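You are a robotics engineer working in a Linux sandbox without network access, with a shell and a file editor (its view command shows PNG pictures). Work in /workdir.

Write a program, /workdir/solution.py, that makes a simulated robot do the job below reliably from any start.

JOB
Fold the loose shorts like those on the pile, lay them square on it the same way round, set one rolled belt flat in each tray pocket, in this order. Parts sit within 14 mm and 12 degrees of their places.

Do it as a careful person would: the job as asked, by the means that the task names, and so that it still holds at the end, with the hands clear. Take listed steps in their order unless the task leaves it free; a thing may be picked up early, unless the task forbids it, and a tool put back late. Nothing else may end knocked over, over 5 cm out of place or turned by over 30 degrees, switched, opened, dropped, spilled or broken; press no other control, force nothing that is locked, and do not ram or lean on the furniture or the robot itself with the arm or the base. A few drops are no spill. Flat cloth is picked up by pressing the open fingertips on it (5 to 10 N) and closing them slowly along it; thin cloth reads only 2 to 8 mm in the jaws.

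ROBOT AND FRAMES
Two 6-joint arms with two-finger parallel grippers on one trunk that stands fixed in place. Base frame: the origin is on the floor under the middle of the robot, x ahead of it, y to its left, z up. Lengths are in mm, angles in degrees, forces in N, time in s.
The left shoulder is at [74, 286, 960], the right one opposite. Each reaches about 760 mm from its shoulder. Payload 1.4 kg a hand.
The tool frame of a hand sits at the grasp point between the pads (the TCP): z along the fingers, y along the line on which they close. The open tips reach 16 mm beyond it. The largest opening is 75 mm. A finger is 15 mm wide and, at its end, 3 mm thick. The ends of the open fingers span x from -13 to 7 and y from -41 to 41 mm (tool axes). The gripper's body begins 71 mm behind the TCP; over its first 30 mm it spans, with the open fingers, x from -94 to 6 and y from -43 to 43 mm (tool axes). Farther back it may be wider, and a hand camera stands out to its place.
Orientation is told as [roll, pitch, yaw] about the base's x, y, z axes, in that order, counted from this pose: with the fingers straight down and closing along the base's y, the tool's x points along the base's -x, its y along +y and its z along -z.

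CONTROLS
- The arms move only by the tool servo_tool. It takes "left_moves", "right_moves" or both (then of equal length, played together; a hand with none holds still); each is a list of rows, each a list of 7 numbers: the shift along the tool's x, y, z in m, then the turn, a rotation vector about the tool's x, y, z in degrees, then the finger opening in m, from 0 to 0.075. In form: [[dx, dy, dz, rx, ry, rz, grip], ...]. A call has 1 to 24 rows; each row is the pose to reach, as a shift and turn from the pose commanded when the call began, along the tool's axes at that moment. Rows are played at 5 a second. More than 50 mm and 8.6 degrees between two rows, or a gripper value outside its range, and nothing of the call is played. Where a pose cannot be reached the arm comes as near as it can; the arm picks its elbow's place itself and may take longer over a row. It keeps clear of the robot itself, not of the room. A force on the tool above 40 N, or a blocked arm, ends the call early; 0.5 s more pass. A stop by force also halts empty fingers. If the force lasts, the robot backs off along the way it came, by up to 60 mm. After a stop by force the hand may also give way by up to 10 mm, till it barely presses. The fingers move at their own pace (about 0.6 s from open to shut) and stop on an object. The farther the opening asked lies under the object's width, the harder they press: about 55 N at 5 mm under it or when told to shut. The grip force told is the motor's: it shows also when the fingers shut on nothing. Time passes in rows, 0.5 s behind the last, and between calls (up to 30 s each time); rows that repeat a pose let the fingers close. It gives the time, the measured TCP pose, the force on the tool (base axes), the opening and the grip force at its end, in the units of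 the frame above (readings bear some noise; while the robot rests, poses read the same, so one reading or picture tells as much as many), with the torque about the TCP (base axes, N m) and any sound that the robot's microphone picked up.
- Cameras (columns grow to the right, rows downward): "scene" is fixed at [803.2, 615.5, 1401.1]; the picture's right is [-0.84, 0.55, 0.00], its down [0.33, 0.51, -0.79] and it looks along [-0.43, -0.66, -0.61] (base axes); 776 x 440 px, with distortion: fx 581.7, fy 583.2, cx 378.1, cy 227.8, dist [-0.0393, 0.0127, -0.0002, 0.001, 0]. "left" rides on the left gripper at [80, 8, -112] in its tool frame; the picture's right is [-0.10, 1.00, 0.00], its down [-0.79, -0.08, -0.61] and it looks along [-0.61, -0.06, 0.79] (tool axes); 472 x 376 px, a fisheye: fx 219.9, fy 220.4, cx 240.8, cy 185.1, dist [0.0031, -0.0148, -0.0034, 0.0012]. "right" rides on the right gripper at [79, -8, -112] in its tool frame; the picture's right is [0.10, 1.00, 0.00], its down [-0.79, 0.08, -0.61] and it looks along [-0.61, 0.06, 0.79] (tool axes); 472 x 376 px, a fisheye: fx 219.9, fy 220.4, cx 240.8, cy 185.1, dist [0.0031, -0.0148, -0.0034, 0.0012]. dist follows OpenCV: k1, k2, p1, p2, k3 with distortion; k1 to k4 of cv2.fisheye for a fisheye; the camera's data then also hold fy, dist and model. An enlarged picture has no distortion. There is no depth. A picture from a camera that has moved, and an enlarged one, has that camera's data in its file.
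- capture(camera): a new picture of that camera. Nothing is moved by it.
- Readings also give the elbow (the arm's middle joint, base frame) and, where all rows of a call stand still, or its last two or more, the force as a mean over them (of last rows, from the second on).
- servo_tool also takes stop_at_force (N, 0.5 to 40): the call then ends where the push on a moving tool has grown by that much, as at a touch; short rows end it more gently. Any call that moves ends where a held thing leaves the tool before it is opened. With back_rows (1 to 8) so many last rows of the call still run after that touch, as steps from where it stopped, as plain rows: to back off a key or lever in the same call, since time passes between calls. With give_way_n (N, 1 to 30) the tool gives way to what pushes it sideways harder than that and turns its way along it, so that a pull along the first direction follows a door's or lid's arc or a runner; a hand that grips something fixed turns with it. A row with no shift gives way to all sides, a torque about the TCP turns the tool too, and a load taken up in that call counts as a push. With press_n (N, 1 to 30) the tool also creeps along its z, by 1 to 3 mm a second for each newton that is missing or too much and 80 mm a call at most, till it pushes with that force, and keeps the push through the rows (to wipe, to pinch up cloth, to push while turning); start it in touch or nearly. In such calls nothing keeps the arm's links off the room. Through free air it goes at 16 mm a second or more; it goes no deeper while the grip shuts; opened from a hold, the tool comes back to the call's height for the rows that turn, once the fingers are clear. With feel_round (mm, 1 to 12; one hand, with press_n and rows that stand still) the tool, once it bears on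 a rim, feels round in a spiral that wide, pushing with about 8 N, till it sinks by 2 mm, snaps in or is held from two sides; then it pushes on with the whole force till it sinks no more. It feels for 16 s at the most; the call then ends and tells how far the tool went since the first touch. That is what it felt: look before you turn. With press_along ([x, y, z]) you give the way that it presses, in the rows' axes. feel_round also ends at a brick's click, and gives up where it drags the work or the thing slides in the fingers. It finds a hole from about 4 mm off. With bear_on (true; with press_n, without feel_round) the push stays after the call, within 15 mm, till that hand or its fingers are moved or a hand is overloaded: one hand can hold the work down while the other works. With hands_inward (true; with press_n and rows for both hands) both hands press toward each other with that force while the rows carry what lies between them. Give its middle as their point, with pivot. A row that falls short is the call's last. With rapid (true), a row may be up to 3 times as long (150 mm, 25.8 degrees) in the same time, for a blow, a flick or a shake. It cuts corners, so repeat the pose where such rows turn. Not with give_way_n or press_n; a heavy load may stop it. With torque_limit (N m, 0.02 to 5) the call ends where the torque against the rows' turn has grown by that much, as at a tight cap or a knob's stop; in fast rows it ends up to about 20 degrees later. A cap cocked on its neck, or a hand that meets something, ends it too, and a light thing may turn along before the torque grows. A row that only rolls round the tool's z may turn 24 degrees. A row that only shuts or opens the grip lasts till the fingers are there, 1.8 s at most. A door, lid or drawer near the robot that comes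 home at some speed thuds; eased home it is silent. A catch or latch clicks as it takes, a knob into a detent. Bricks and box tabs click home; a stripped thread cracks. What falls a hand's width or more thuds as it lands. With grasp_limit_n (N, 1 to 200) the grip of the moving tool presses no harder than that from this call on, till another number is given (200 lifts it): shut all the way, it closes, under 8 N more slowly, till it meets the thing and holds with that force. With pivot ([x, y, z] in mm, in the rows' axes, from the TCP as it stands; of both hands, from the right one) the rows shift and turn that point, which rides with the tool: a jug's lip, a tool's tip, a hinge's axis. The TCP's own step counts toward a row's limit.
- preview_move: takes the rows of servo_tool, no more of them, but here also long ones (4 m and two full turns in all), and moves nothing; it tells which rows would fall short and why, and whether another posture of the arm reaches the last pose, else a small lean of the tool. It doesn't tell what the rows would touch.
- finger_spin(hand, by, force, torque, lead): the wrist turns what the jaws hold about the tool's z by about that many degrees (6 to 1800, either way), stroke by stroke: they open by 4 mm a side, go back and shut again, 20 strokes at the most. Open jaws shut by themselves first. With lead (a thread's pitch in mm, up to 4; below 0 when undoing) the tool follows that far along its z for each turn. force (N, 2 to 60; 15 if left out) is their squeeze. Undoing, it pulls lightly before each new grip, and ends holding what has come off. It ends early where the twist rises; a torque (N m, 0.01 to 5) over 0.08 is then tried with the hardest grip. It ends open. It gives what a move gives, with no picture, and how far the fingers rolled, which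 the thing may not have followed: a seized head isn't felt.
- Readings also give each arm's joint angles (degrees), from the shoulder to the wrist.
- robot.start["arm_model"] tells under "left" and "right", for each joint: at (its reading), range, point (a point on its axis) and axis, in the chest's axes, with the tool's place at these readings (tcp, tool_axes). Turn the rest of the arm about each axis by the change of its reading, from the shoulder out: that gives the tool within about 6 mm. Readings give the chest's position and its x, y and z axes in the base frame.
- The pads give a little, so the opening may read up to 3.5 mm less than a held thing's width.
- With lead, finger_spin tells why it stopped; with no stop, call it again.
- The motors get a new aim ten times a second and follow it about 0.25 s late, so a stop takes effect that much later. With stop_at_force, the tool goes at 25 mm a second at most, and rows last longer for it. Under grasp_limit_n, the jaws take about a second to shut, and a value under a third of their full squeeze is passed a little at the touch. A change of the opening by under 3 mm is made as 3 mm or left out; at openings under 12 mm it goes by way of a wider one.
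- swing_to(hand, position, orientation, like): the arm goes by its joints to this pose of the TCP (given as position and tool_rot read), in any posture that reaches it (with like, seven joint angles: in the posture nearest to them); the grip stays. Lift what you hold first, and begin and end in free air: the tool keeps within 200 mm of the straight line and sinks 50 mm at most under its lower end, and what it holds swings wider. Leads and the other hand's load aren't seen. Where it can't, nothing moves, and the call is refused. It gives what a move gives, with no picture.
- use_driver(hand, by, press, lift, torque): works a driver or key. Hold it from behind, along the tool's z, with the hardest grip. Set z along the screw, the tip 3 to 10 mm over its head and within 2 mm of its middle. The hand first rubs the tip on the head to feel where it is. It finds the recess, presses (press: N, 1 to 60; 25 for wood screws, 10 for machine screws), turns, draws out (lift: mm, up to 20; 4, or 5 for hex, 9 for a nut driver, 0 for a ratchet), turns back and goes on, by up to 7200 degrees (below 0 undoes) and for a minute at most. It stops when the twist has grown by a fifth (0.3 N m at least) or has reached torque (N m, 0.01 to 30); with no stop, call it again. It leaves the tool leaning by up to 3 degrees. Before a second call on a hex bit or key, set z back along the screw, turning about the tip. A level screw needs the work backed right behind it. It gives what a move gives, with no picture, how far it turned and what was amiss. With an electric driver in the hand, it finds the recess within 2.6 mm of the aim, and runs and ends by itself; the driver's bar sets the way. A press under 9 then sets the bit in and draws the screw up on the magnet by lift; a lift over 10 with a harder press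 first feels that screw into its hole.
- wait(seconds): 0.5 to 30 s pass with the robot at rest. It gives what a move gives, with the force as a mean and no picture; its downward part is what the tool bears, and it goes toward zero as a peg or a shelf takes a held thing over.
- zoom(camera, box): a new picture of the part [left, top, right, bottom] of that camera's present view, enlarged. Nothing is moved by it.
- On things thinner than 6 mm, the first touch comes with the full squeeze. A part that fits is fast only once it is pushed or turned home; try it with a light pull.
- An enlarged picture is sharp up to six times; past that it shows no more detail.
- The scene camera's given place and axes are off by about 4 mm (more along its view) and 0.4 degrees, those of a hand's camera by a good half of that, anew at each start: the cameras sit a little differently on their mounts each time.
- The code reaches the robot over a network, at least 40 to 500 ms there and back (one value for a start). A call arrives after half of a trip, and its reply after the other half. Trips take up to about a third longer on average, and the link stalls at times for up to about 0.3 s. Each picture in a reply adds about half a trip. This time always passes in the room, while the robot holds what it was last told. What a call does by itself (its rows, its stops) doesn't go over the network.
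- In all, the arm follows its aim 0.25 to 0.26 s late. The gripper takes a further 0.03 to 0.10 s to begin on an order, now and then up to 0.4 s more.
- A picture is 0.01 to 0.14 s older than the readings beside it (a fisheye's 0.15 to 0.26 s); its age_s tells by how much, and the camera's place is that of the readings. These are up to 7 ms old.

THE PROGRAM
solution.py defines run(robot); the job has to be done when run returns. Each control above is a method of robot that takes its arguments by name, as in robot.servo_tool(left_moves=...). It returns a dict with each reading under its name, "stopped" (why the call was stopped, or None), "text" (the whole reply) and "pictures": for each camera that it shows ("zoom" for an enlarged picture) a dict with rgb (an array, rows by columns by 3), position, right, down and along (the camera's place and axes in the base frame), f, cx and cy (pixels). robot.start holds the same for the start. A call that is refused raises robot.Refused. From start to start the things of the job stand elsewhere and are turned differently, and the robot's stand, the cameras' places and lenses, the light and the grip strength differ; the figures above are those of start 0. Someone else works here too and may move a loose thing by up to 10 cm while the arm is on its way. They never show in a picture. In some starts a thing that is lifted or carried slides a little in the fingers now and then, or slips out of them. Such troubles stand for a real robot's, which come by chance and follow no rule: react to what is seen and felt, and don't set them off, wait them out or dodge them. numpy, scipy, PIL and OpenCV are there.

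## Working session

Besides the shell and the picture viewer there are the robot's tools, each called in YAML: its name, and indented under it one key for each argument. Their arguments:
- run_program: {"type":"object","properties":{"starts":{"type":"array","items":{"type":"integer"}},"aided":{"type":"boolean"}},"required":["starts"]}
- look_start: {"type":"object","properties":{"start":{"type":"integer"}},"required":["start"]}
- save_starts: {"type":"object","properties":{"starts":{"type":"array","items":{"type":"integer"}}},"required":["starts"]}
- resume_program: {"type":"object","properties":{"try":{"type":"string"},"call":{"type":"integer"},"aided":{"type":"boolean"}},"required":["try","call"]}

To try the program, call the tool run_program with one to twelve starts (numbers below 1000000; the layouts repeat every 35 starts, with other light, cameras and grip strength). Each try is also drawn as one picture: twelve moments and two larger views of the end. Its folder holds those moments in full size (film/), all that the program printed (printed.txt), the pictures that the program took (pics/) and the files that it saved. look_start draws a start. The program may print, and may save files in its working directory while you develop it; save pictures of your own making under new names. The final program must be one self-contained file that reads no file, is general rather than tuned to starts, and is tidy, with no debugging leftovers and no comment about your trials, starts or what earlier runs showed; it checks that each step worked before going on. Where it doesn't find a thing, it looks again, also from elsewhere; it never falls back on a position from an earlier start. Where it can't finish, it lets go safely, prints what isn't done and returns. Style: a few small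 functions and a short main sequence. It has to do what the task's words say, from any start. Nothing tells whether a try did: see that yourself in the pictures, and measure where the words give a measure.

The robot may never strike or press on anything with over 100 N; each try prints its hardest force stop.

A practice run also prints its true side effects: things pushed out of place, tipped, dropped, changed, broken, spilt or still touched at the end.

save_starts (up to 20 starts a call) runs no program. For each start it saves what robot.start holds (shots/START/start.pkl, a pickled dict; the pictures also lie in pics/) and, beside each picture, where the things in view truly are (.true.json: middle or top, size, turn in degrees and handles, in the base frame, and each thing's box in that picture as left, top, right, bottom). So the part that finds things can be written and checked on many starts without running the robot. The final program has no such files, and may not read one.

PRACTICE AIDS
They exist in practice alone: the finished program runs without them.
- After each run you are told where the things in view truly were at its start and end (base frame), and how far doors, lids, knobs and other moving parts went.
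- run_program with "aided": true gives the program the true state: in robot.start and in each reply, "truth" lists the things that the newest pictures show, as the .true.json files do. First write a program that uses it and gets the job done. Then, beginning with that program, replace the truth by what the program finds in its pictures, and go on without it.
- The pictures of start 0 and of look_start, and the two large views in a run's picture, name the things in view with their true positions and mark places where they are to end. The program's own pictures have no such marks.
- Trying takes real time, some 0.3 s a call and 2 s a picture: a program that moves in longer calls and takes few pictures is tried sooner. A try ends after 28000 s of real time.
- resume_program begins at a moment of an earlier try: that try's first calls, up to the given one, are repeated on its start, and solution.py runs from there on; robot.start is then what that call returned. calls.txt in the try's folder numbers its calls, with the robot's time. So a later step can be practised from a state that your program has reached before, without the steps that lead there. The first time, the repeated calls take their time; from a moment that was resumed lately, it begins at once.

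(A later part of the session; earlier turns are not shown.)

View /workdir/v/a.png

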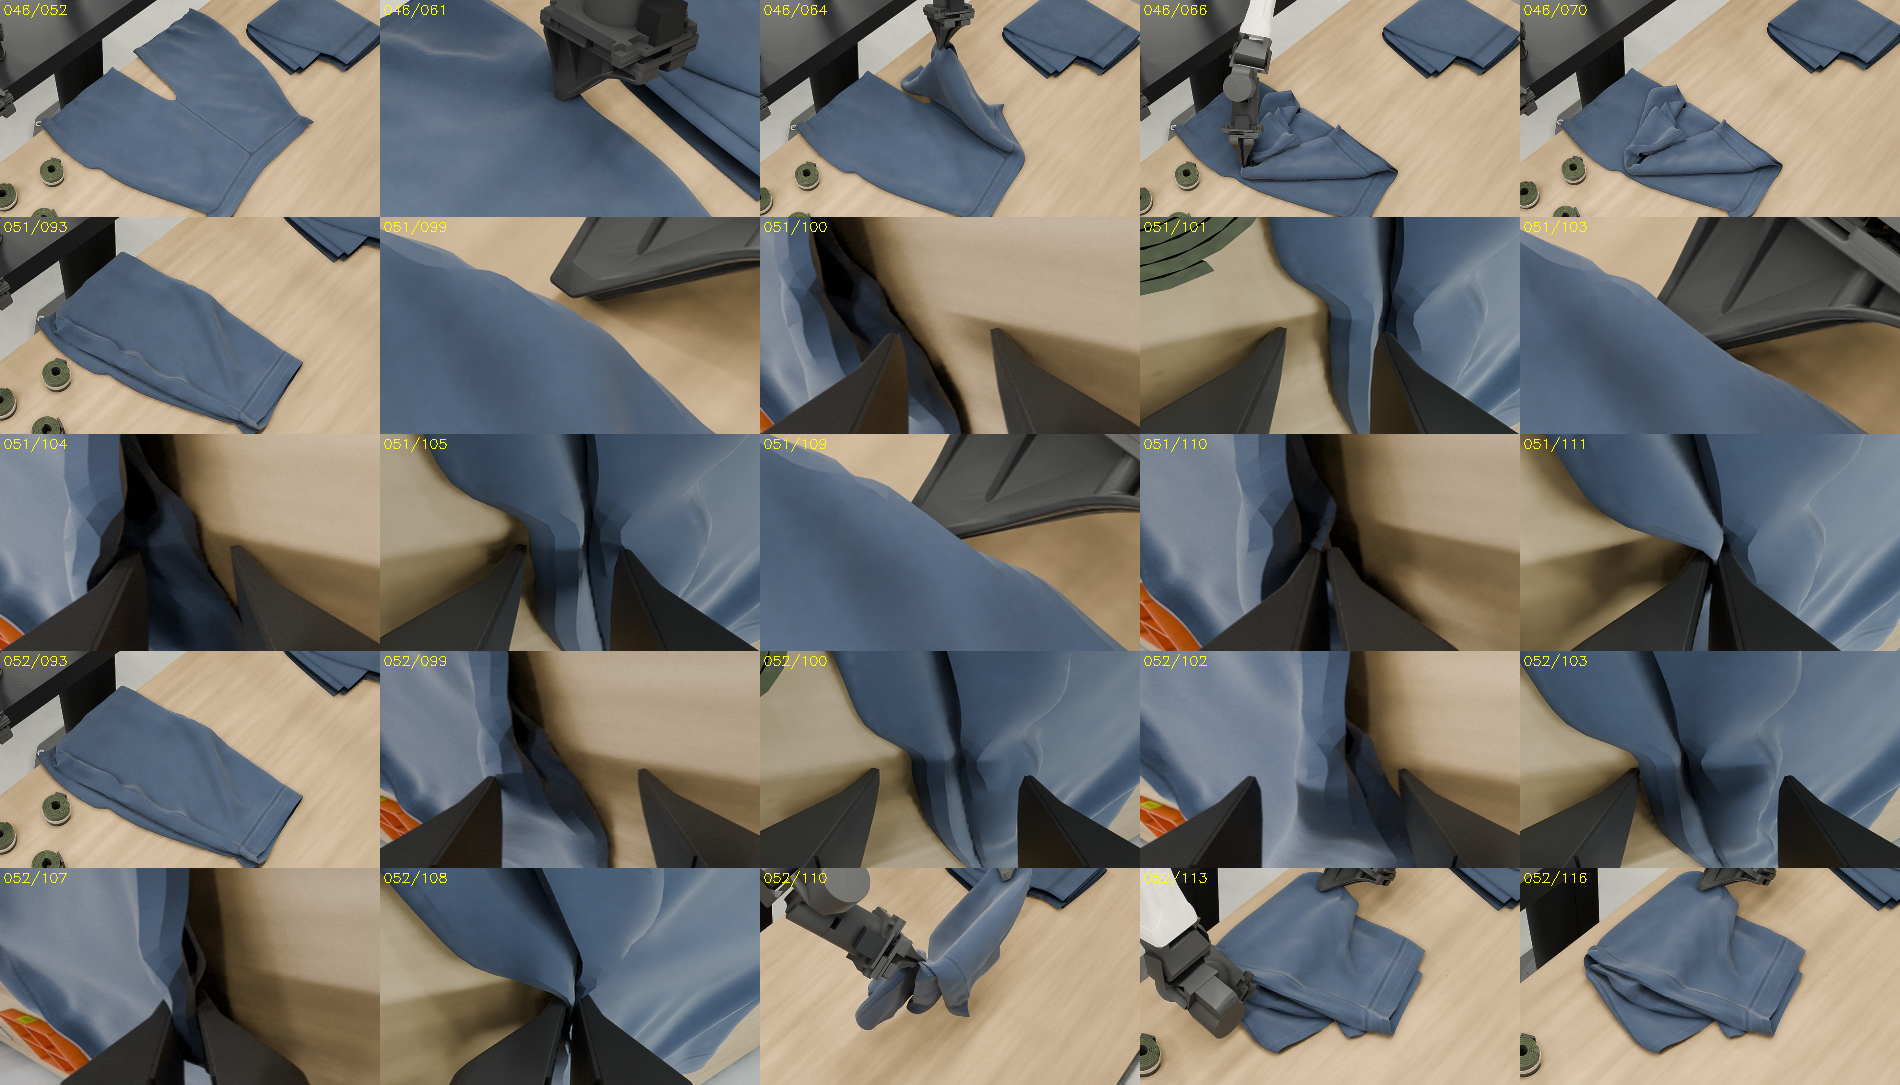

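```bash
cd /workdir && ls && wc -l src/*.py && cat src/a_core.py
```

```text
__pycache__
an1.py
an2.py
an3.py
an4.py
an5.py
cam.py
design.py
dev.py
e1.py
e10.py
e11.py
e12.py
e13.py
e14.py
e15.py
e16.py
e17.py
e18.py
e19.py
e2.py
e20.py
e21.py
e22.py
e23.py
e24.py
e25.py
e26.py
e27.py
e28.py
e29.py
e3.py
e30.py
e31.py
e32.py
e33.py
e34.py
e35.py
e36.py
e37.py
e38.py
e39.py
e4.py
e40.py
e5.py
e6.py
e7.py
e8.py
e9.py
kin.py
lay.py
lib0.py
lib1.py
mk.py
mk.sh
mkposes.py
mont.py
off.py
or.py
or2.py
ov.py
pics
reach.py
runs
sh.sh
shots
solution.py
src
src_061
src_063
start0
sv.py
t1.py
t10.py
t11.py
t12.py
t13.py
t14.py
t15.py
t16.py
t17.py
t18.py
t19.py
t2.py
t20.py
t21.py
t22.py
t23.py
t24.py
t25.py
t26.py
t27.py
t28.py
t3.py
t4.py
t5.py
t6.py
t7.py
t8.py
t9.py
tr.py
tv.py
v
vw.py
x1.py
x2.py
x3.py
x4.py
x5.py
x6.py
  388 src/a_core.py
  206 src/b_things.py
  370 src/c_parts.py
  293 src/d_cloth.py
  107 src/e_pile.py
 1364 total
"""Fold the shorts, lay them on the pile, then set one belt in each tray pocket.

Lengths are in mm, angles in degrees and forces in N, all in the base frame.
"""
from itertools import product

import cv2
import numpy as np
from scipy.interpolate import CubicSpline
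from scipy.optimize import least_squares, linear_sum_assignment
from scipy.spatial.transform import Rotation

TABLE = 740.0
UP = np.array([0.0, 0.0, 1.0])
DOWN = np.diag([-1.0, 1.0, -1.0])
TIP = 16.0  # from the TCP to the fingertips


class Trouble(Exception):
    """A step that could not be done."""


# ---------------------------------------------------------------- geometry

def turn(axis, angle):
    return Rotation.from_euler(axis, angle, degrees=True).as_matrix()


def spin(vector):
    return Rotation.from_rotvec(vector, degrees=True).as_matrix()


def twist(matrix):
    return Rotation.from_matrix(matrix).as_rotvec(degrees=True)


def frame(position, rotation):
    return np.vstack([np.c_[rotation, position], [0, 0, 0, 1]])


def way(heading):
    """The level unit vector of a heading."""
    return np.array([np.cos(np.radians(heading)), np.sin(np.radians(heading)), 0.0])


def heading_of(vector):
    return np.degrees(np.arctan2(vector[1], vector[0]))


def wrap(angle, period=360):
    return (angle + period / 2) % period - period / 2


def at(point, z=TABLE):
    return np.array([point[0], point[1], z], float)


def apart(a, b):
    return np.hypot(a[0] - b[0], a[1] - b[1])


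def tool(heading, tilt, roll=0):
    """Fingers down, then tilted forward along the heading and rolled."""
    return turn('z', heading) @ turn('y', -tilt) @ DOWN @ turn('z', roll)


def tips_at(point, rotation):
    """The pose that puts the lowest edge of the shut fingertips at the point."""
    return point - TIP * rotation[:, 2] + 3 * abs(rotation[2, 0]) * UP, rotation


# ---------------------------------------------------------------- arms

class Arm:
    """Kinematics of one arm, with the errors of its readings."""
    STIFFNESS = np.radians([80, 80, 80, 10, 10, 10])  # N m per degree
    MARGINS = np.array([[3, 3, 25, 4, 8, 3], [-3, -3, -6, -4, -8, -3]]).T

    def __init__(self, model, chest):
        used = [i for i, (low, high) in enumerate(model['range']) if high > low]
        self.used, self.zero = used, np.array(model['at'])[used]
        self.limits = np.array(model['range'])[used] + self.MARGINS
        self.points = np.array(model['point'])[used] + chest
        self.axes = np.array(model['axis'])[used]
        self.axes /= np.linalg.norm(self.axes, axis=1)[:, None]
        self.screws = np.zeros((6, 4, 4))
        self.screws[:, :3, :3] = np.cross(np.eye(3), self.axes[:, None])
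        self.screws[:, :3, 3] = np.cross(self.points, self.axes)
        self.tool = frame(np.add(model['tcp'], chest), spin(twist(np.transpose(model['tool_axes']))))
        self.base = self.points[0]
        self.errors = np.zeros(15)  # joint offsets, joint sag per N m, shift of the whole arm

    def forward(self, q):
        """Tool frame, joint axes and points on them, for one or many postures."""
        a = np.radians(q - self.zero)[..., None, None]
        links = np.eye(4) + np.sin(a) * self.screws + (1 - np.cos(a)) * (self.screws @ self.screws)
        for i in range(1, 6):
            links[..., i, :, :] = links[..., i - 1, :, :] @ links[..., i, :, :]
        axes = (links[..., :3, :3] @ self.axes[..., None])[..., 0]
        points = (links[..., :3, :3] @ self.points[..., None])[..., 0] + links[..., :3, 3]
        return links[..., 5, :, :] @ self.tool, axes, points

    def weight_torques(self, q):
        pose, axes, points = self.forward(q)
        joints = np.moveaxis(points, -2, 0)
        masses = [(2, (joints[1] + joints[2]) / 2, 1.3), (3, (joints[2] + joints[3]) / 2, 1.0),
                  (4, joints[4], 0.45), (6, (pose @ [6, 0, -110, 1])[..., :3], 0.86)]
        return sum((np.arange(6) < carriers) * -9.81e-3 * kg
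                   * np.cross(axes, middle[..., None, :] - points)[..., 2]
                   for carriers, middle, kg in masses)

    def play(self, q):
        """How far the joints truly lie from their readings."""
        return self.errors[:6] + self.errors[6:12] * self.weight_torques(q)

    def correction(self, q):
        """The transform from poses as read to true poses."""
        change = self.forward(q + self.play(q))[0] @ np.linalg.inv(self.forward(q)[0])
        return frame(self.errors[12:], np.eye(3)) @ change

    def solve(self, position, rotation, q):
        """True joint angles at the position, turned as near to the rotation as the limits allow."""
        low, high = (self.limits + self.play(q)[:, None]).T
        q, position = np.clip(q, low, high), position - self.errors[12:]
        for _ in range(60):
            pose, axes, points = self.forward(q)
            miss = np.r_[position - pose[:3, 3], 25 * np.radians(twist(rotation @ pose[:3, :3].T))]
            jacobian = np.r_[np.cross(axes, pose[:3, 3] - points).T, 25 * axes.T]
            free = np.ones(6, bool)
            for _ in range(3):
                part = jacobian * free
                step = np.degrees(np.linalg.solve(part.T @ part + 20 * np.eye(6), part.T @ miss))
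                free &= ~((q <= low) & (step < 0) | (q >= high) & (step > 0))
            q, before = np.clip(q + step / max(1, abs(step).max() / 10), low, high), q
            if abs(q - before).max() < 0.05:
                break
        return q

    def command(self, q, push):
        """The pose to order so that the arm stands at q and pushes down with that force."""
        pose, axes, points = self.forward(q)
        lever = (pose @ [0, 0, TIP, 1])[:3] - points
        bend = -push * np.cross(axes, lever)[:, 2] / 1000 / self.STIFFNESS
        return self.forward(q - self.play(q) + bend)[0]

    def bearing(self, point):
        return heading_of(point[:2] - self.base[:2])

    def radius(self, point):
        return apart(point, self.base)

    def posture(self, position, rotation):
        facing = self.bearing(position) * self.axes[0, 2]
        return self.solve(position, rotation, np.array([facing, 30, 70, 40, 90, 0]))

    def shortfall(self, position, rotation):
        """How far a pose is out of reach, in mm plus degrees."""
        pose = self.forward(self.posture(position, rotation))[0]
        return (np.linalg.norm(pose[:3, 3] + self.errors[12:] - position)
                + np.linalg.norm(twist(rotation @ pose[:3, :3].T)))

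    def tilt_for(self, point, least=10):
        """The outward tilt of the fingers that reaches a point on the table."""
        return max(least, np.interp(self.radius(point), [330, 450, 510, 570, 630, 690, 730, 750], [-20, 0, 12, 25, 38, 52, 62, 74]))


class Hand(Arm):
    """An arm with what it has been told."""

    def __init__(self, name, start):
        super().__init__(start['arm_model'][name], np.array(start['chest position']))
        self.name, self.side = name, 1 if name == 'left' else -1
        self.trim, self.load, self.grip = np.zeros(3), 0.0, 75.0
        self.read(start)
        self.restart()

    def read(self, reply):
        self.q = np.array(reply[self.name + '_joint angles'])[self.used]
        rotation = turn('xyz', reply[self.name + '_tool_rot']) @ DOWN
        self.reading = frame(reply[self.name + '_position'], rotation)
        self.width = reply[self.name + '_gripper_width']

    def pose(self):
        pose = self.correction(self.q) @ self.reading
        return pose[:3, 3], pose[:3, :3]

    def restart(self):
        """Plan on from where the hand stands."""
        self.goal, self.push, self.trim = self.pose(), 0.0, np.zeros(3)
        self.ordered = self.forward(self.q)[0]

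    def rows(self, path):
        """servo_tool rows for a list of (position, rotation, opening, push)."""
        q, start, rows = self.q, self.ordered, []
        for position, rotation, grip, push in path:
            q = self.solve(position + self.trim, rotation, q)
            step = np.linalg.inv(self.ordered) @ self.command(q, push)
            shift, roll = step[:3, 3], twist(step[:3, :3])
            share = 1 / max(1, np.linalg.norm(shift) / 49.5, np.linalg.norm(roll) / 8.5)
            self.ordered = self.ordered @ frame(shift * share, spin(roll * share))
            row = np.linalg.inv(start) @ self.ordered
            rows.append([*(row[:3, 3] / 1000).tolist(), *twist(row[:3, :3]).tolist(), float(grip) / 1000])
            self.goal, self.grip, self.push = (position, rotation), grip, push
        return rows


def between(a, b, share):
    """A path point part of the way from a to b."""
    rotation = a[1] @ spin(twist(a[1].T @ b[1]) * share)
    return (a[0] + (b[0] - a[0]) * share, rotation, *(np.add(a[2:], np.subtract(b[2:], a[2:]) * share)))


def waypoints(hand, targets, push):
    """Targets are (position, rotation[, opening]); None keeps the value before."""
    points = [(*hand.goal, hand.grip, hand.push)]
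    for target in targets if isinstance(targets, list) else [targets]:
        given = (*target, None)[:3]
        points.append((*(old if new is None else np.asarray(new, float)
                         for old, new in zip(points[-1], given)), push - hand.load))
    return points


class Rig:
    """The robot: two hands and three cameras."""

    def __init__(self, robot):
        self.robot = robot
        self.left, self.right = self.hands = Hand('left', robot.start), Hand('right', robot.start)
        self.mounts = {name: np.zeros(6) for name in ('left', 'right', 'scene')}
        self.scores, self.wood = np.zeros(48), {}

    def call(self, control, **arguments):
        reply = getattr(self.robot, control)(**arguments)
        for hand in self.hands:
            if hand.name + '_position' in reply:
                hand.read(reply)
        return reply

    def move(self, targets, step=44, rows=1, hold=0, push=0, load=None):
        """Take each hand through its targets, in step. Tells whether all rows were played."""
        for hand in targets:
            hand.load = hand.load if load is None else load
        points = [waypoints(hand, targets[hand], push) for hand in targets]
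        path = []
        for start, end in zip(zip(*points), list(zip(*points))[1:]):
            count = max(max(np.linalg.norm(b[0] - a[0]) / step, np.linalg.norm(twist(a[1].T @ b[1])) / 7.8)
                        for a, b in zip(start, end))
            count = max(rows, int(np.ceil(count)))
            path += [[between(a, b, (i + 1) / count) for a, b in zip(start, end)] for i in range(count)]
        path += path[-1:] * hold
        for first in range(0, len(path), 24):
            part = zip(targets, zip(*path[first:first + 24]))
            reply = self.call('servo_tool', **{hand.name + '_moves': hand.rows(own) for hand, own in part})
            if reply['stopped'] or any('out of reach' in key for key in reply):
                for hand in targets:
                    hand.restart()
                return False
        return True

    def settle(self, *hands, within=2.0):
        """Order away what the soft joints leave between the hands and their goals."""
        for _ in range(3):
            misses = [hand.goal[0] - hand.pose()[0] for hand in hands]
            if np.linalg.norm(misses, axis=1).max() < within:
                return
            for hand, miss in zip(hands, misses):
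                hand.trim = np.clip(hand.trim + 0.8 * miss, -40, 40)
            self.move({hand: (None, None) for hand in hands}, rows=2)

    def swing(self, hand, q):
        """Go to true joint angles by the joints, which also renews the ordered pose."""
        pose = hand.command(q, 0)
        like = np.zeros(7)
        like[hand.used] = q
        angles = Rotation.from_matrix(pose[:3, :3] @ DOWN).as_euler('xyz', degrees=True)
        try:
            reply = self.call('swing_to', hand=hand.name, position=pose[:3, 3].tolist(),
                              orientation=angles.tolist(), like=like.tolist())
        except self.robot.Refused:
            return False
        hand.restart()
        if not reply['stopped']:
            goal = hand.forward(q)[0]
            hand.ordered, hand.goal = pose, (goal[:3, 3] + hand.errors[12:], goal[:3, :3])
        return not reply['stopped']

    def rest(self, *hands):
        """Lift the hands and swing them aside, out of each other's way."""
        rises = {hand: (at(hand.goal[0], max(hand.goal[0][2], 930)), None) for hand in hands}
        self.move(rises, load=0)
        for hand in hands:
            heading = 45 if hand is self.left else -25
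            pose = at(hand.base + 330 * way(heading), 1080), tool(heading, 25)
            if not self.swing(hand, hand.posture(*pose)):
                self.move({hand: pose})

    def look(self, hand=None, box=None):
        """A picture from a hand's camera, or from the scene camera; enlarged if a box is given."""
        name = hand.name if hand else 'scene'
        for _ in range(6):
            before = np.array([each.q for each in self.hands])
            self.call('wait', seconds=0.5)
            if abs(before - [each.q for each in self.hands]).max() < 1:
                break
        reply = self.call('zoom', camera=name, box=box) if box else self.call('capture', camera=name)
        view = View(self, hand, reply['pictures']['zoom' if box else name])
        if name not in self.wood:
            self.wood[name] = view.wood_colour()
        return view


# ---------------------------------------------------------------- pictures

class View:
    """A picture with its camera's corrected place."""

    def __init__(self, rig, hand, picture):
        self.rig, self.hand, self.name = rig, hand, hand.name if hand else 'scene'
        self.rgb, self.dist = picture['rgb'], picture.get('dist')
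        self.fisheye = picture.get('model') == 'fisheye'
        self.focus = np.array([picture['f'], picture.get('fy', picture['f'])])
        self.centre = np.array([picture['cx'], picture['cy']])
        self.told = frame(picture['position'], np.transpose([picture[key] for key in ('right', 'down', 'along')]))
        self.q, self.opening = (hand.q, hand.width) if hand else (None, None)
        self.correct()

    def correct(self):
        mount = self.rig.mounts[self.name]
        pose = self.told @ frame(mount[3:], spin(mount[:3]))
        if self.hand:
            pose = self.hand.correction(self.q) @ pose
        self.eye, self.axes = pose[:3, 3], pose[:3, :3]

    def bend(self, radius):
        """The lens's radial factor."""
        k = np.zeros(4) if self.dist is None else self.dist
        terms = k if self.fisheye else k[:2]
        return 1 + sum(term * radius ** (2 * i + 2) for i, term in enumerate(terms))

    def pixels(self, points):
        local = (np.asarray(points, float) - self.eye) @ self.axes
        side = np.hypot(local[..., 0], local[..., 1]) + 1e-9
        radius = np.arctan2(side, local[..., 2])
        radius = np.minimum(radius, 1.4) if self.fisheye else np.tan(np.minimum(radius, 1.1))
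        return local[..., :2] * (radius * self.bend(radius) / side)[..., None] * self.focus + self.centre

    def rays(self, pixels):
        flat = (np.asarray(pixels, float) - self.centre) / self.focus
        radius = seen = np.hypot(flat[..., 0], flat[..., 1]) + 1e-9
        for _ in range(6):
            radius = seen / self.bend(radius)
        angle = radius if self.fisheye else np.arctan(radius)
        local = np.concatenate([flat * (np.sin(angle) / seen)[..., None], np.cos(angle)[..., None]], -1)
        return local @ self.axes.T

    def on_plane(self, pixels, z=TABLE):
        rays = self.rays(pixels)
        return self.eye + rays * ((z - self.eye[2]) / np.minimum(rays[..., 2:], -0.05))

    def clear(self, pixels):
        """Which pixels lie in the picture and beside the camera's own gripper."""
        u, v = pixels[..., 0], pixels[..., 1]
        height, width = self.rgb.shape[:2]
        inside = (u > 2) & (v > 2) & (u < width - 3) & (v < height - 3)
        if not self.fisheye:
            return inside
        across = abs(u - self.centre[0] + 3 - self.hand.side * 0.1 * (v - 160))
        gap = 0.8 * self.opening
        finger = (v > 142) & (across < gap + np.minimum(16 + 0.8 * (v - 148), 118 - 0.6 * gap))
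        opening = (v < 255) & (across < gap - 18)
        return inside & (np.hypot(u - self.centre[0], v - self.centre[1]) < 228) & (~finger | opening)

    def logs(self):
        return np.log(cv2.GaussianBlur(self.rgb.astype(np.float32), (0, 0), 0.6) + 4)

    def wood_colour(self):
        """The colour of the bare table: the brighter part of what is seen in front of the robot."""
        x, y = np.meshgrid(np.arange(330, 800, 8.0), np.arange(-300, 600, 8.0))
        pixels = self.pixels(np.dstack([x, y, 0 * x + TABLE]))
        u, v = pixels[self.clear(pixels)].astype(int).T
        colours = self.logs()[v, u]
        light = colours.mean(1)
        return np.median(colours[light > np.percentile(light, 85) - 0.25], axis=0)

    def colours(self):
        """Lightness, redness and yellowness, each as a log ratio to the bare table."""
        red, green, blue = np.moveaxis(self.logs() - self.rig.wood[self.name], 2, 0)
        return (red + green + blue) / 3, red - green, green - blue
```

```bash
cd /workdir && cat src/d_cloth.py
```

```text
# ---------------------------------------------------------------- cloth in pictures

SIGHT = np.array([-0.61, 0.0, 0.79])  # where a hand's camera looks, in the tool frame
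WAIST = 364  # between the hands when they hold the waist's corners
PILE_TOP = TABLE + 32


def overlook(rig, hand, point, distance):
    """A picture of a point from as nearly straight above as the arm gets."""
    for tilt in range(0, 75, 5):
        rotation = tool(hand.bearing(point), tilt, 105 * hand.side)
        ray = spin(28 * np.cross(UP, rotation @ SIGHT) / np.hypot(*(rotation @ SIGHT)[:2])) @ rotation @ SIGHT
        pose = point - distance * ray - rotation @ CAMERA, rotation
        if hand.shortfall(*pose) < 3 and hand.posture(*pose)[2] > 42:
            break
    rig.move({hand: (at(hand.goal[0], max(hand.goal[0][2], 930)), None, 0)})
    rig.swing(hand, hand.posture(*pose))
    rig.move({hand: pose})
    return rig.look(hand)


def pieces(mask):
    """Outlines of the pieces of cloth in a mask, from right to left."""
    count, labels = cv2.connectedComponents(opened(mask, 20).astype(np.uint8))
    gaps = np.array([BENCH.clearance(labels != i) for i in range(1, count)])
    masks = [mask & (gap == gaps.min(0)) & (gap < 60) for gap in gaps]
    found = [BENCH.points(outline) for own in masks for outline in outlines(own, 5000)]
    return sorted(found, key=lambda outline: outline[:, 1].mean())


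def middle_of(outline):
    moments = cv2.moments(outline.astype(np.float32))
    return at(np.array([moments['m10'], moments['m01']]) / moments['m00'])


def corner(outline, heading):
    """The point of an outline that lies farthest along a heading."""
    return at(outline[(outline @ way(heading)[:2]).argmax()])


def rim(outline, point, heading):
    """Where the line from a point along a heading leaves the outline."""
    along, across = ((outline - point[:2]) @ turn('z', heading)[:2, :2]).T
    return at(point) + along[abs(across) < abs(across).min() + 5].max() * way(heading)


def outline_in(world, views, middle, z):
    """The outline of the cloth that the views show about the middle."""
    mask = (vote(views, z, is_cloth) > 0.5) & (~world.pile_area | (apart(middle, world.pile) < 100))
    found = [BENCH.points(outline) for outline in outlines(mask, 1500)]
    if not found:
        raise Trouble('the shorts were lost from sight')
    return min(found, key=lambda outline: apart(middle_of(outline), middle))


def sight_shorts(rig, world, middle, z=TABLE + 4):
    """The outline of the shorts lying about the middle, seen from both hands."""
    rig.move({hand: (at((350, middle[1] + 190 * hand.side), 1010), tool(0, 5), 0) for hand in rig.hands}, hold=1)
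    return outline_in(world, [rig.look(hand) for hand in rig.hands], middle, z)


def find_loose_corner(rig, world):
    """The other corner of the waist, and the heading from there to the corner that the left hand holds."""
    held = rig.left.pose()[0]
    rig.move({rig.right: (at(held + [-280, -220, 0], 1000), tool(0, 5), 0)}, hold=1)
    outline = outline_in(world, [rig.look(rig.right)], held - [300, 0, 0], TABLE + 5)
    tip = corner(outline[np.linalg.norm(outline - held[:2], axis=1) < 385], -115)
    return tip, heading_of(held - tip)


def find_cloth(rig, world):
    """Find the heap and, to its left, the pile."""
    rig.rest(*rig.hands)
    views = [rig.look()] + [peek(rig, rig.left, at((470, y)), 330) for y in (150, 480, 800)]
    found = pieces(vote(views, TABLE + 20, is_cloth) > 0.6)
    if len(found) < 2:
        raise Trouble('the shorts and the pile were not both found')
    world.heap, world.pile = middle_of(found[0]), middle_of(found[-1])
    world.pile_area = BENCH.clearance(~BENCH.fill(found[-1])) < 8


def peeping_corner(outline):
    """The tip of a flat corner that peeps out beside a flap on a heap's far side, and its seam's heading; or None."""
    cells, middle, corners = BENCH.cells(outline), middle_of(outline), []
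    for *ends, bottom, depth in cv2.convexityDefects(cells, cv2.convexHull(cells, returnPoints=False))[:, 0]:
        flap, tip = sorted(outline[ends], key=lambda end: end[1])
        if depth * BENCH.cell / 256 > 9 and abs(heading_of(tip - middle[:2])) < 55 and apart(tip, outline[bottom]) < 30:
            corners.append((apart(tip, outline[bottom]), at(tip), (heading_of(flap - tip) + 196) % 360))
    return min(corners, key=lambda found: found[0])[1:] if corners else None


def find_tab(rig, world):
    """The corner of the waist that shows in the heap, and the heading of its side seam."""
    rig.rest(rig.left)
    tabs = []
    for offset in ((100, 20, 0), (120, 45, 0), (120, -10, 0), (80, 40, 0), (140, 20, 0)):
        view = overlook(rig, rig.left, world.heap + offset, 300)
        tab = peeping_corner(outline_in(world, [view], world.heap, TABLE + 3))
        for other in tabs if tab else []:
            if apart(tab[0], other[0]) < 5:
                return (tab[0] + other[0]) / 2, (tab[1] + other[1]) / 2
        tabs += [tab] if tab else []
    raise Trouble('no corner of the waist shows')


# ---------------------------------------------------------------- handling cloth

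def holds(hand):
    return 1 < hand.width < 15


def shut(rig, targets, **how):
    """Shut the fingers; cloth that shifts between them may end the first call early."""
    return rig.move(targets, **how) or rig.move(targets, **how)


def pinch(rig, hand, point, rotation, opening):
    """Press the open fingertips on flat cloth and shut them slowly. Tells whether they hold it."""
    position, _ = tips_at(at(point, TABLE + 1), rotation)
    rig.move({hand: (position + 150 * UP, rotation, opening)}, load=0)
    if lower(rig, hand, (position, rotation)) and rig.move({hand: (position - 4 * UP, None)}, rows=7, push=7):
        shut(rig, {hand: (None, None, 0)}, rows=7, hold=2, push=7)
    rig.move({hand: (position + 15 * UP, None)}, rows=4)
    hand.trim = np.zeros(3)
    return holds(hand)


def flip(rig, hand, goal, rotation, height):
    """Carry the pinched cloth over in an arc and let it go. Tells whether it was held to the end."""
    start = hand.goal[0] + TIP * hand.goal[1][:, 2], hand.goal[1]
    path = []
    for angle in np.linspace(0, np.pi, 9)[1:]:
        point, turned = between(start, (at(goal, TABLE + 14), rotation), (1 - np.cos(angle)) / 2)
        path.append(tips_at(point + height * np.sin(angle) * UP, turned))
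    held = rig.move({hand: path[:4]}, step=30, load=1) and rig.move({hand: path[4:]}, step=30, hold=1, load=0)
    rig.settle(hand, within=4)
    held = held and holds(hand)
    rig.move({hand: (None, None, 25)}, hold=1, load=0)
    rig.move({hand: [(hand.goal[0] + [0, -20, 80], None), (hand.goal[0] + [-60, 0, 180], None)]})
    hand.trim = np.zeros(3)
    return held


def lean_on(heading, side, bank, tilt):
    """Jaws that close across the heading, banked toward its left (side 1) or right and tilted along it."""
    return turn('z', heading) @ turn('x', side * bank) @ tool(0, tilt)


def scoop(rig, edges, opening, depth, push=2):
    """Slide each hand's lower finger under an edge, given as (point, rotation), and grip all layers."""
    def poses(inside, height, width):
        targets = {}
        for hand, (point, rotation) in edges.items():
            down = -np.sign(rotation[2, 1]) * rotation[:, 1]
            inward = -at(down, 0) / np.hypot(*down[:2])
            tip = TIP * rotation[:, 2] + (width / 2 + 2) * down - 4 * abs(rotation[2, 0]) * UP
            targets[hand] = at(point, TABLE + height) + inside * inward - tip, rotation, width
        return targets

    ready = rig.move(poses(-22, 90, opening), load=0) and rig.move(poses(-22, 25, opening), hold=1)
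    if ready:
        rig.settle(*edges)
    if (ready and rig.move(poses(-22, 0, opening), rows=5, hold=1, push=push)
            and rig.move(poses(depth, 0, opening), rows=8, hold=1, push=push)):
        shut(rig, poses(depth, 2, 0), rows=4, hold=2, push=1)
    rig.move(poses(depth - 10, 20, 0), rows=3)
    for hand in edges:
        hand.trim = np.zeros(3)
    return all(2.4 < hand.width < 20 for hand in edges)


# ---------------------------------------------------------------- spreading and folding

def hang_up(rig, world):
    """The left hand lifts the shorts by a corner of the waist, so that they fall open."""
    left = rig.left
    tip, seam = find_tab(rig, world)
    point = tip + 10 * way(seam) + 7 * way(seam + 90)
    if not pinch(rig, left, point, tool(seam - 90, left.tilt_for(point, 16) + 4), 36):
        raise Trouble('no tab')
    y = np.clip(world.waist[1] + 100, 90, 220)
    rig.move({left: (at(tip, 850), tool(seam - 90, 40))}, step=25, load=1)
    rig.move({left: [((520, (tip[1] + y) / 2, 1100), tool(-15, 70, -45)), ((450, y, 1420), tool(-15, 105, -50))]},
             hold=2, load=3.5)
    if not holds(left):
        raise Trouble('slipped')


def draw_out(rig, world):
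    """The left hand draws the hanging shorts forward along the table, the waist's edge on their right."""
    left, y = rig.left, np.clip(world.waist[1] + 100, 90, 220)
    end = np.array([world.waist[0] + 20, y, 775])
    rig.move({left: [((330, y, 1290), tool(-15, 85, -55)), ((330, y, 1130), tool(-15, 55, -60))]}, step=30, load=2.5)
    rig.move({left: [((520, y, 880), tool(-15, 40, -60)), (end, tool(-15, left.tilt_for(end), -60))]}, step=30, load=0.5)


def catch_corner(rig, world):
    """The right hand pinches the other corner of the waist."""
    right = rig.right
    tip, edge = find_loose_corner(rig, world)
    point = tip + 9 * way(edge) + 10 * way(edge + 95)
    if not pinch(rig, right, point, tool(edge, right.tilt_for(point, 16) + 4), 36):
        raise Trouble('no corner')


def lay_out(rig, world):
    """Both hands lift the shorts by the waist, draw them forward over the table's edge and let go."""
    far, y = world.waist[:2]

    def poses(hand, stations):
        path = []
        for x, z, tilt in stations:
            point = np.array([x, y + hand.side * WAIST / 2, z])
            heading = np.clip(hand.bearing(point), -45, 55)
            path.append((point, tool(heading, max(tilt, hand.tilt_for(point) - 3), max(-90, heading - 90))))
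        return path

    back = [(430, 1000, 45), (300, 1225, 62), (215, 1215, 60)]
    forth = [(215, 1180, 57), (far - 260, 990, 35), (far - 30, 790, 35), (far, 762, 35)]
    rig.move({hand: poses(hand, back) for hand in rig.hands}, step=30, hold=3, load=1.8)
    rig.move({hand: poses(hand, forth) for hand in rig.hands}, step=30, hold=1, load=0)
    held = all(map(holds, rig.hands))
    rig.move({hand: (None, None, 25) for hand in rig.hands}, hold=1)
    rig.move({hand: (hand.goal[0] + [5, -4 * hand.side, 90], None) for hand in rig.hands})
    return held


def carry_hem(rig, world):
    """Lay the left leg on the right one."""
    hand, waist = rig.left, world.waist
    outline = sight_shorts(rig, world, waist - [230, 0, 0])
    station = at((max(waist[0] - 395, world.edge + 28, corner(outline, 135)[0] + 20), waist[1]))
    left, right = (apart(rim(outline, station, side), station) for side in (90, -90))
    start = station + (left - 14) * way(90)
    goal = station + (max(right, 277) - 6 - max(0, 277 - left) / 2) * way(-90)
    rig.rest(rig.right)
    if not (pinch(rig, hand, start, tool(-60, 25), 36) and flip(rig, hand, goal, tool(-65, hand.tilt_for(goal, 25)), 170)):
        raise Trouble('the left leg could not be laid over')


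def carry_waist(rig, world):
    """Lay the left corner of the waist on the right one."""
    tip = corner(sight_shorts(rig, world, world.waist - [230, 100, 0], TABLE + 8), 90)
    goal = world.waist + [2, 2 - WAIST / 2, 0]
    hand, other = rig.hands[::-1] if max(map(rig.right.radius, (tip, goal))) < 680 else rig.hands
    rig.rest(other)
    view = overlook(rig, hand, tip - [0, 30, 0], 280)
    start = corner(outline_in(world, [view], tip, TABLE + 8), 90) + 25 * way(-70)
    turns = [tool(hand.bearing(point) + 4, hand.tilt_for(point, 25)) for point in (start, goal)]
    if not (pinch(rig, hand, start, turns[0], 40) and flip(rig, hand, goal, turns[1], 110)):
        raise Trouble('the waist could not be laid over')


def smooth(rig, world):
    """Stroke the upper half's seam outward, so that it uncurls and lies on the lower one."""
    hand, outward = rig.right, way(-90)
    rig.rest(rig.left)
    for distance, across in ((220, 260), (110, 228), (340, 287)):
        seam = world.waist - [distance, across, 0]
        rotation = lean_on(0, -1, 20, hand.tilt_for(seam - 75 * outward, 5))
        start, end = (tips_at(at(seam + s * outward, TABLE + 15), rotation) for s in (-75, 45))
        if lower(rig, hand, start, 0):
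            rig.move({hand: end}, step=20, hold=1)
        rise(rig, hand)


def fold_across(rig, world):
    """Both hands lift the strip by its middle and lay it down again, the waist on top."""
    outline = sight_shorts(rig, world, world.waist - [230, 130, 0], TABLE + 6)
    top, crotch = (rim(outline, world.waist - [s, 0, 0], 90) for s in (40, 220))
    heading = np.clip(heading_of(top - crotch), -4, 4)
    station = world.waist - [0, 100, 0] - 227 * way(heading)
    edges = {hand: (rim(outline, station, heading + 90 * hand.side), lean_on(heading, -hand.side, 45, 0))
             for hand in rig.hands}
    if not scoop(rig, edges, 52, 13):
        raise Trouble('the folded length could not be taken up')
    heading, end = -8, at((372, min(world.waist[1] + 70, 90)), 0)

    def poses(hand, stations):
        return [(end + s * way(heading) + half * way(heading + 90 * hand.side) + z * UP,
                 lean_on(heading + hand.side * yaw, -hand.side, bank, tilt))
                for s, half, z, bank, yaw, tilt in stations]

    up = [(100, 122, 900, 65, 15, 0), (230, 122, 1020, 75, 30, 0), (290, 122, 1020, 80, 35, 0)]
    down = [(280, 122, 990, 80, 35, 0), (230, 122, 950, 75, 25, 0), (75, 122, 800, 60, 5, 15),
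            (35, 122, 775, 55, 0, 20), (0, 122, 770, 55, 0, 20)]
    away = [(-5, 175, 795, 55, 0, 20), (-5, 195, 850, 55, 0, 20), (-5, 195, 930, 30, 0, 10)]
    rig.move({hand: (hand.goal[0] + 110 * UP, None) for hand in rig.hands}, step=30, load=1)
    rig.move({hand: poses(hand, up) for hand in rig.hands}, step=30, hold=3, load=1.8)
    rig.move({hand: poses(hand, down) for hand in rig.hands}, step=25, hold=1, load=0)
    rig.move({hand: (None, None, 20) for hand in rig.hands}, hold=1)
    rig.move({hand: poses(hand, away) for hand in rig.hands})
    world.packet = at(end + 105 * way(heading) - 20 * way(heading + 90))
```

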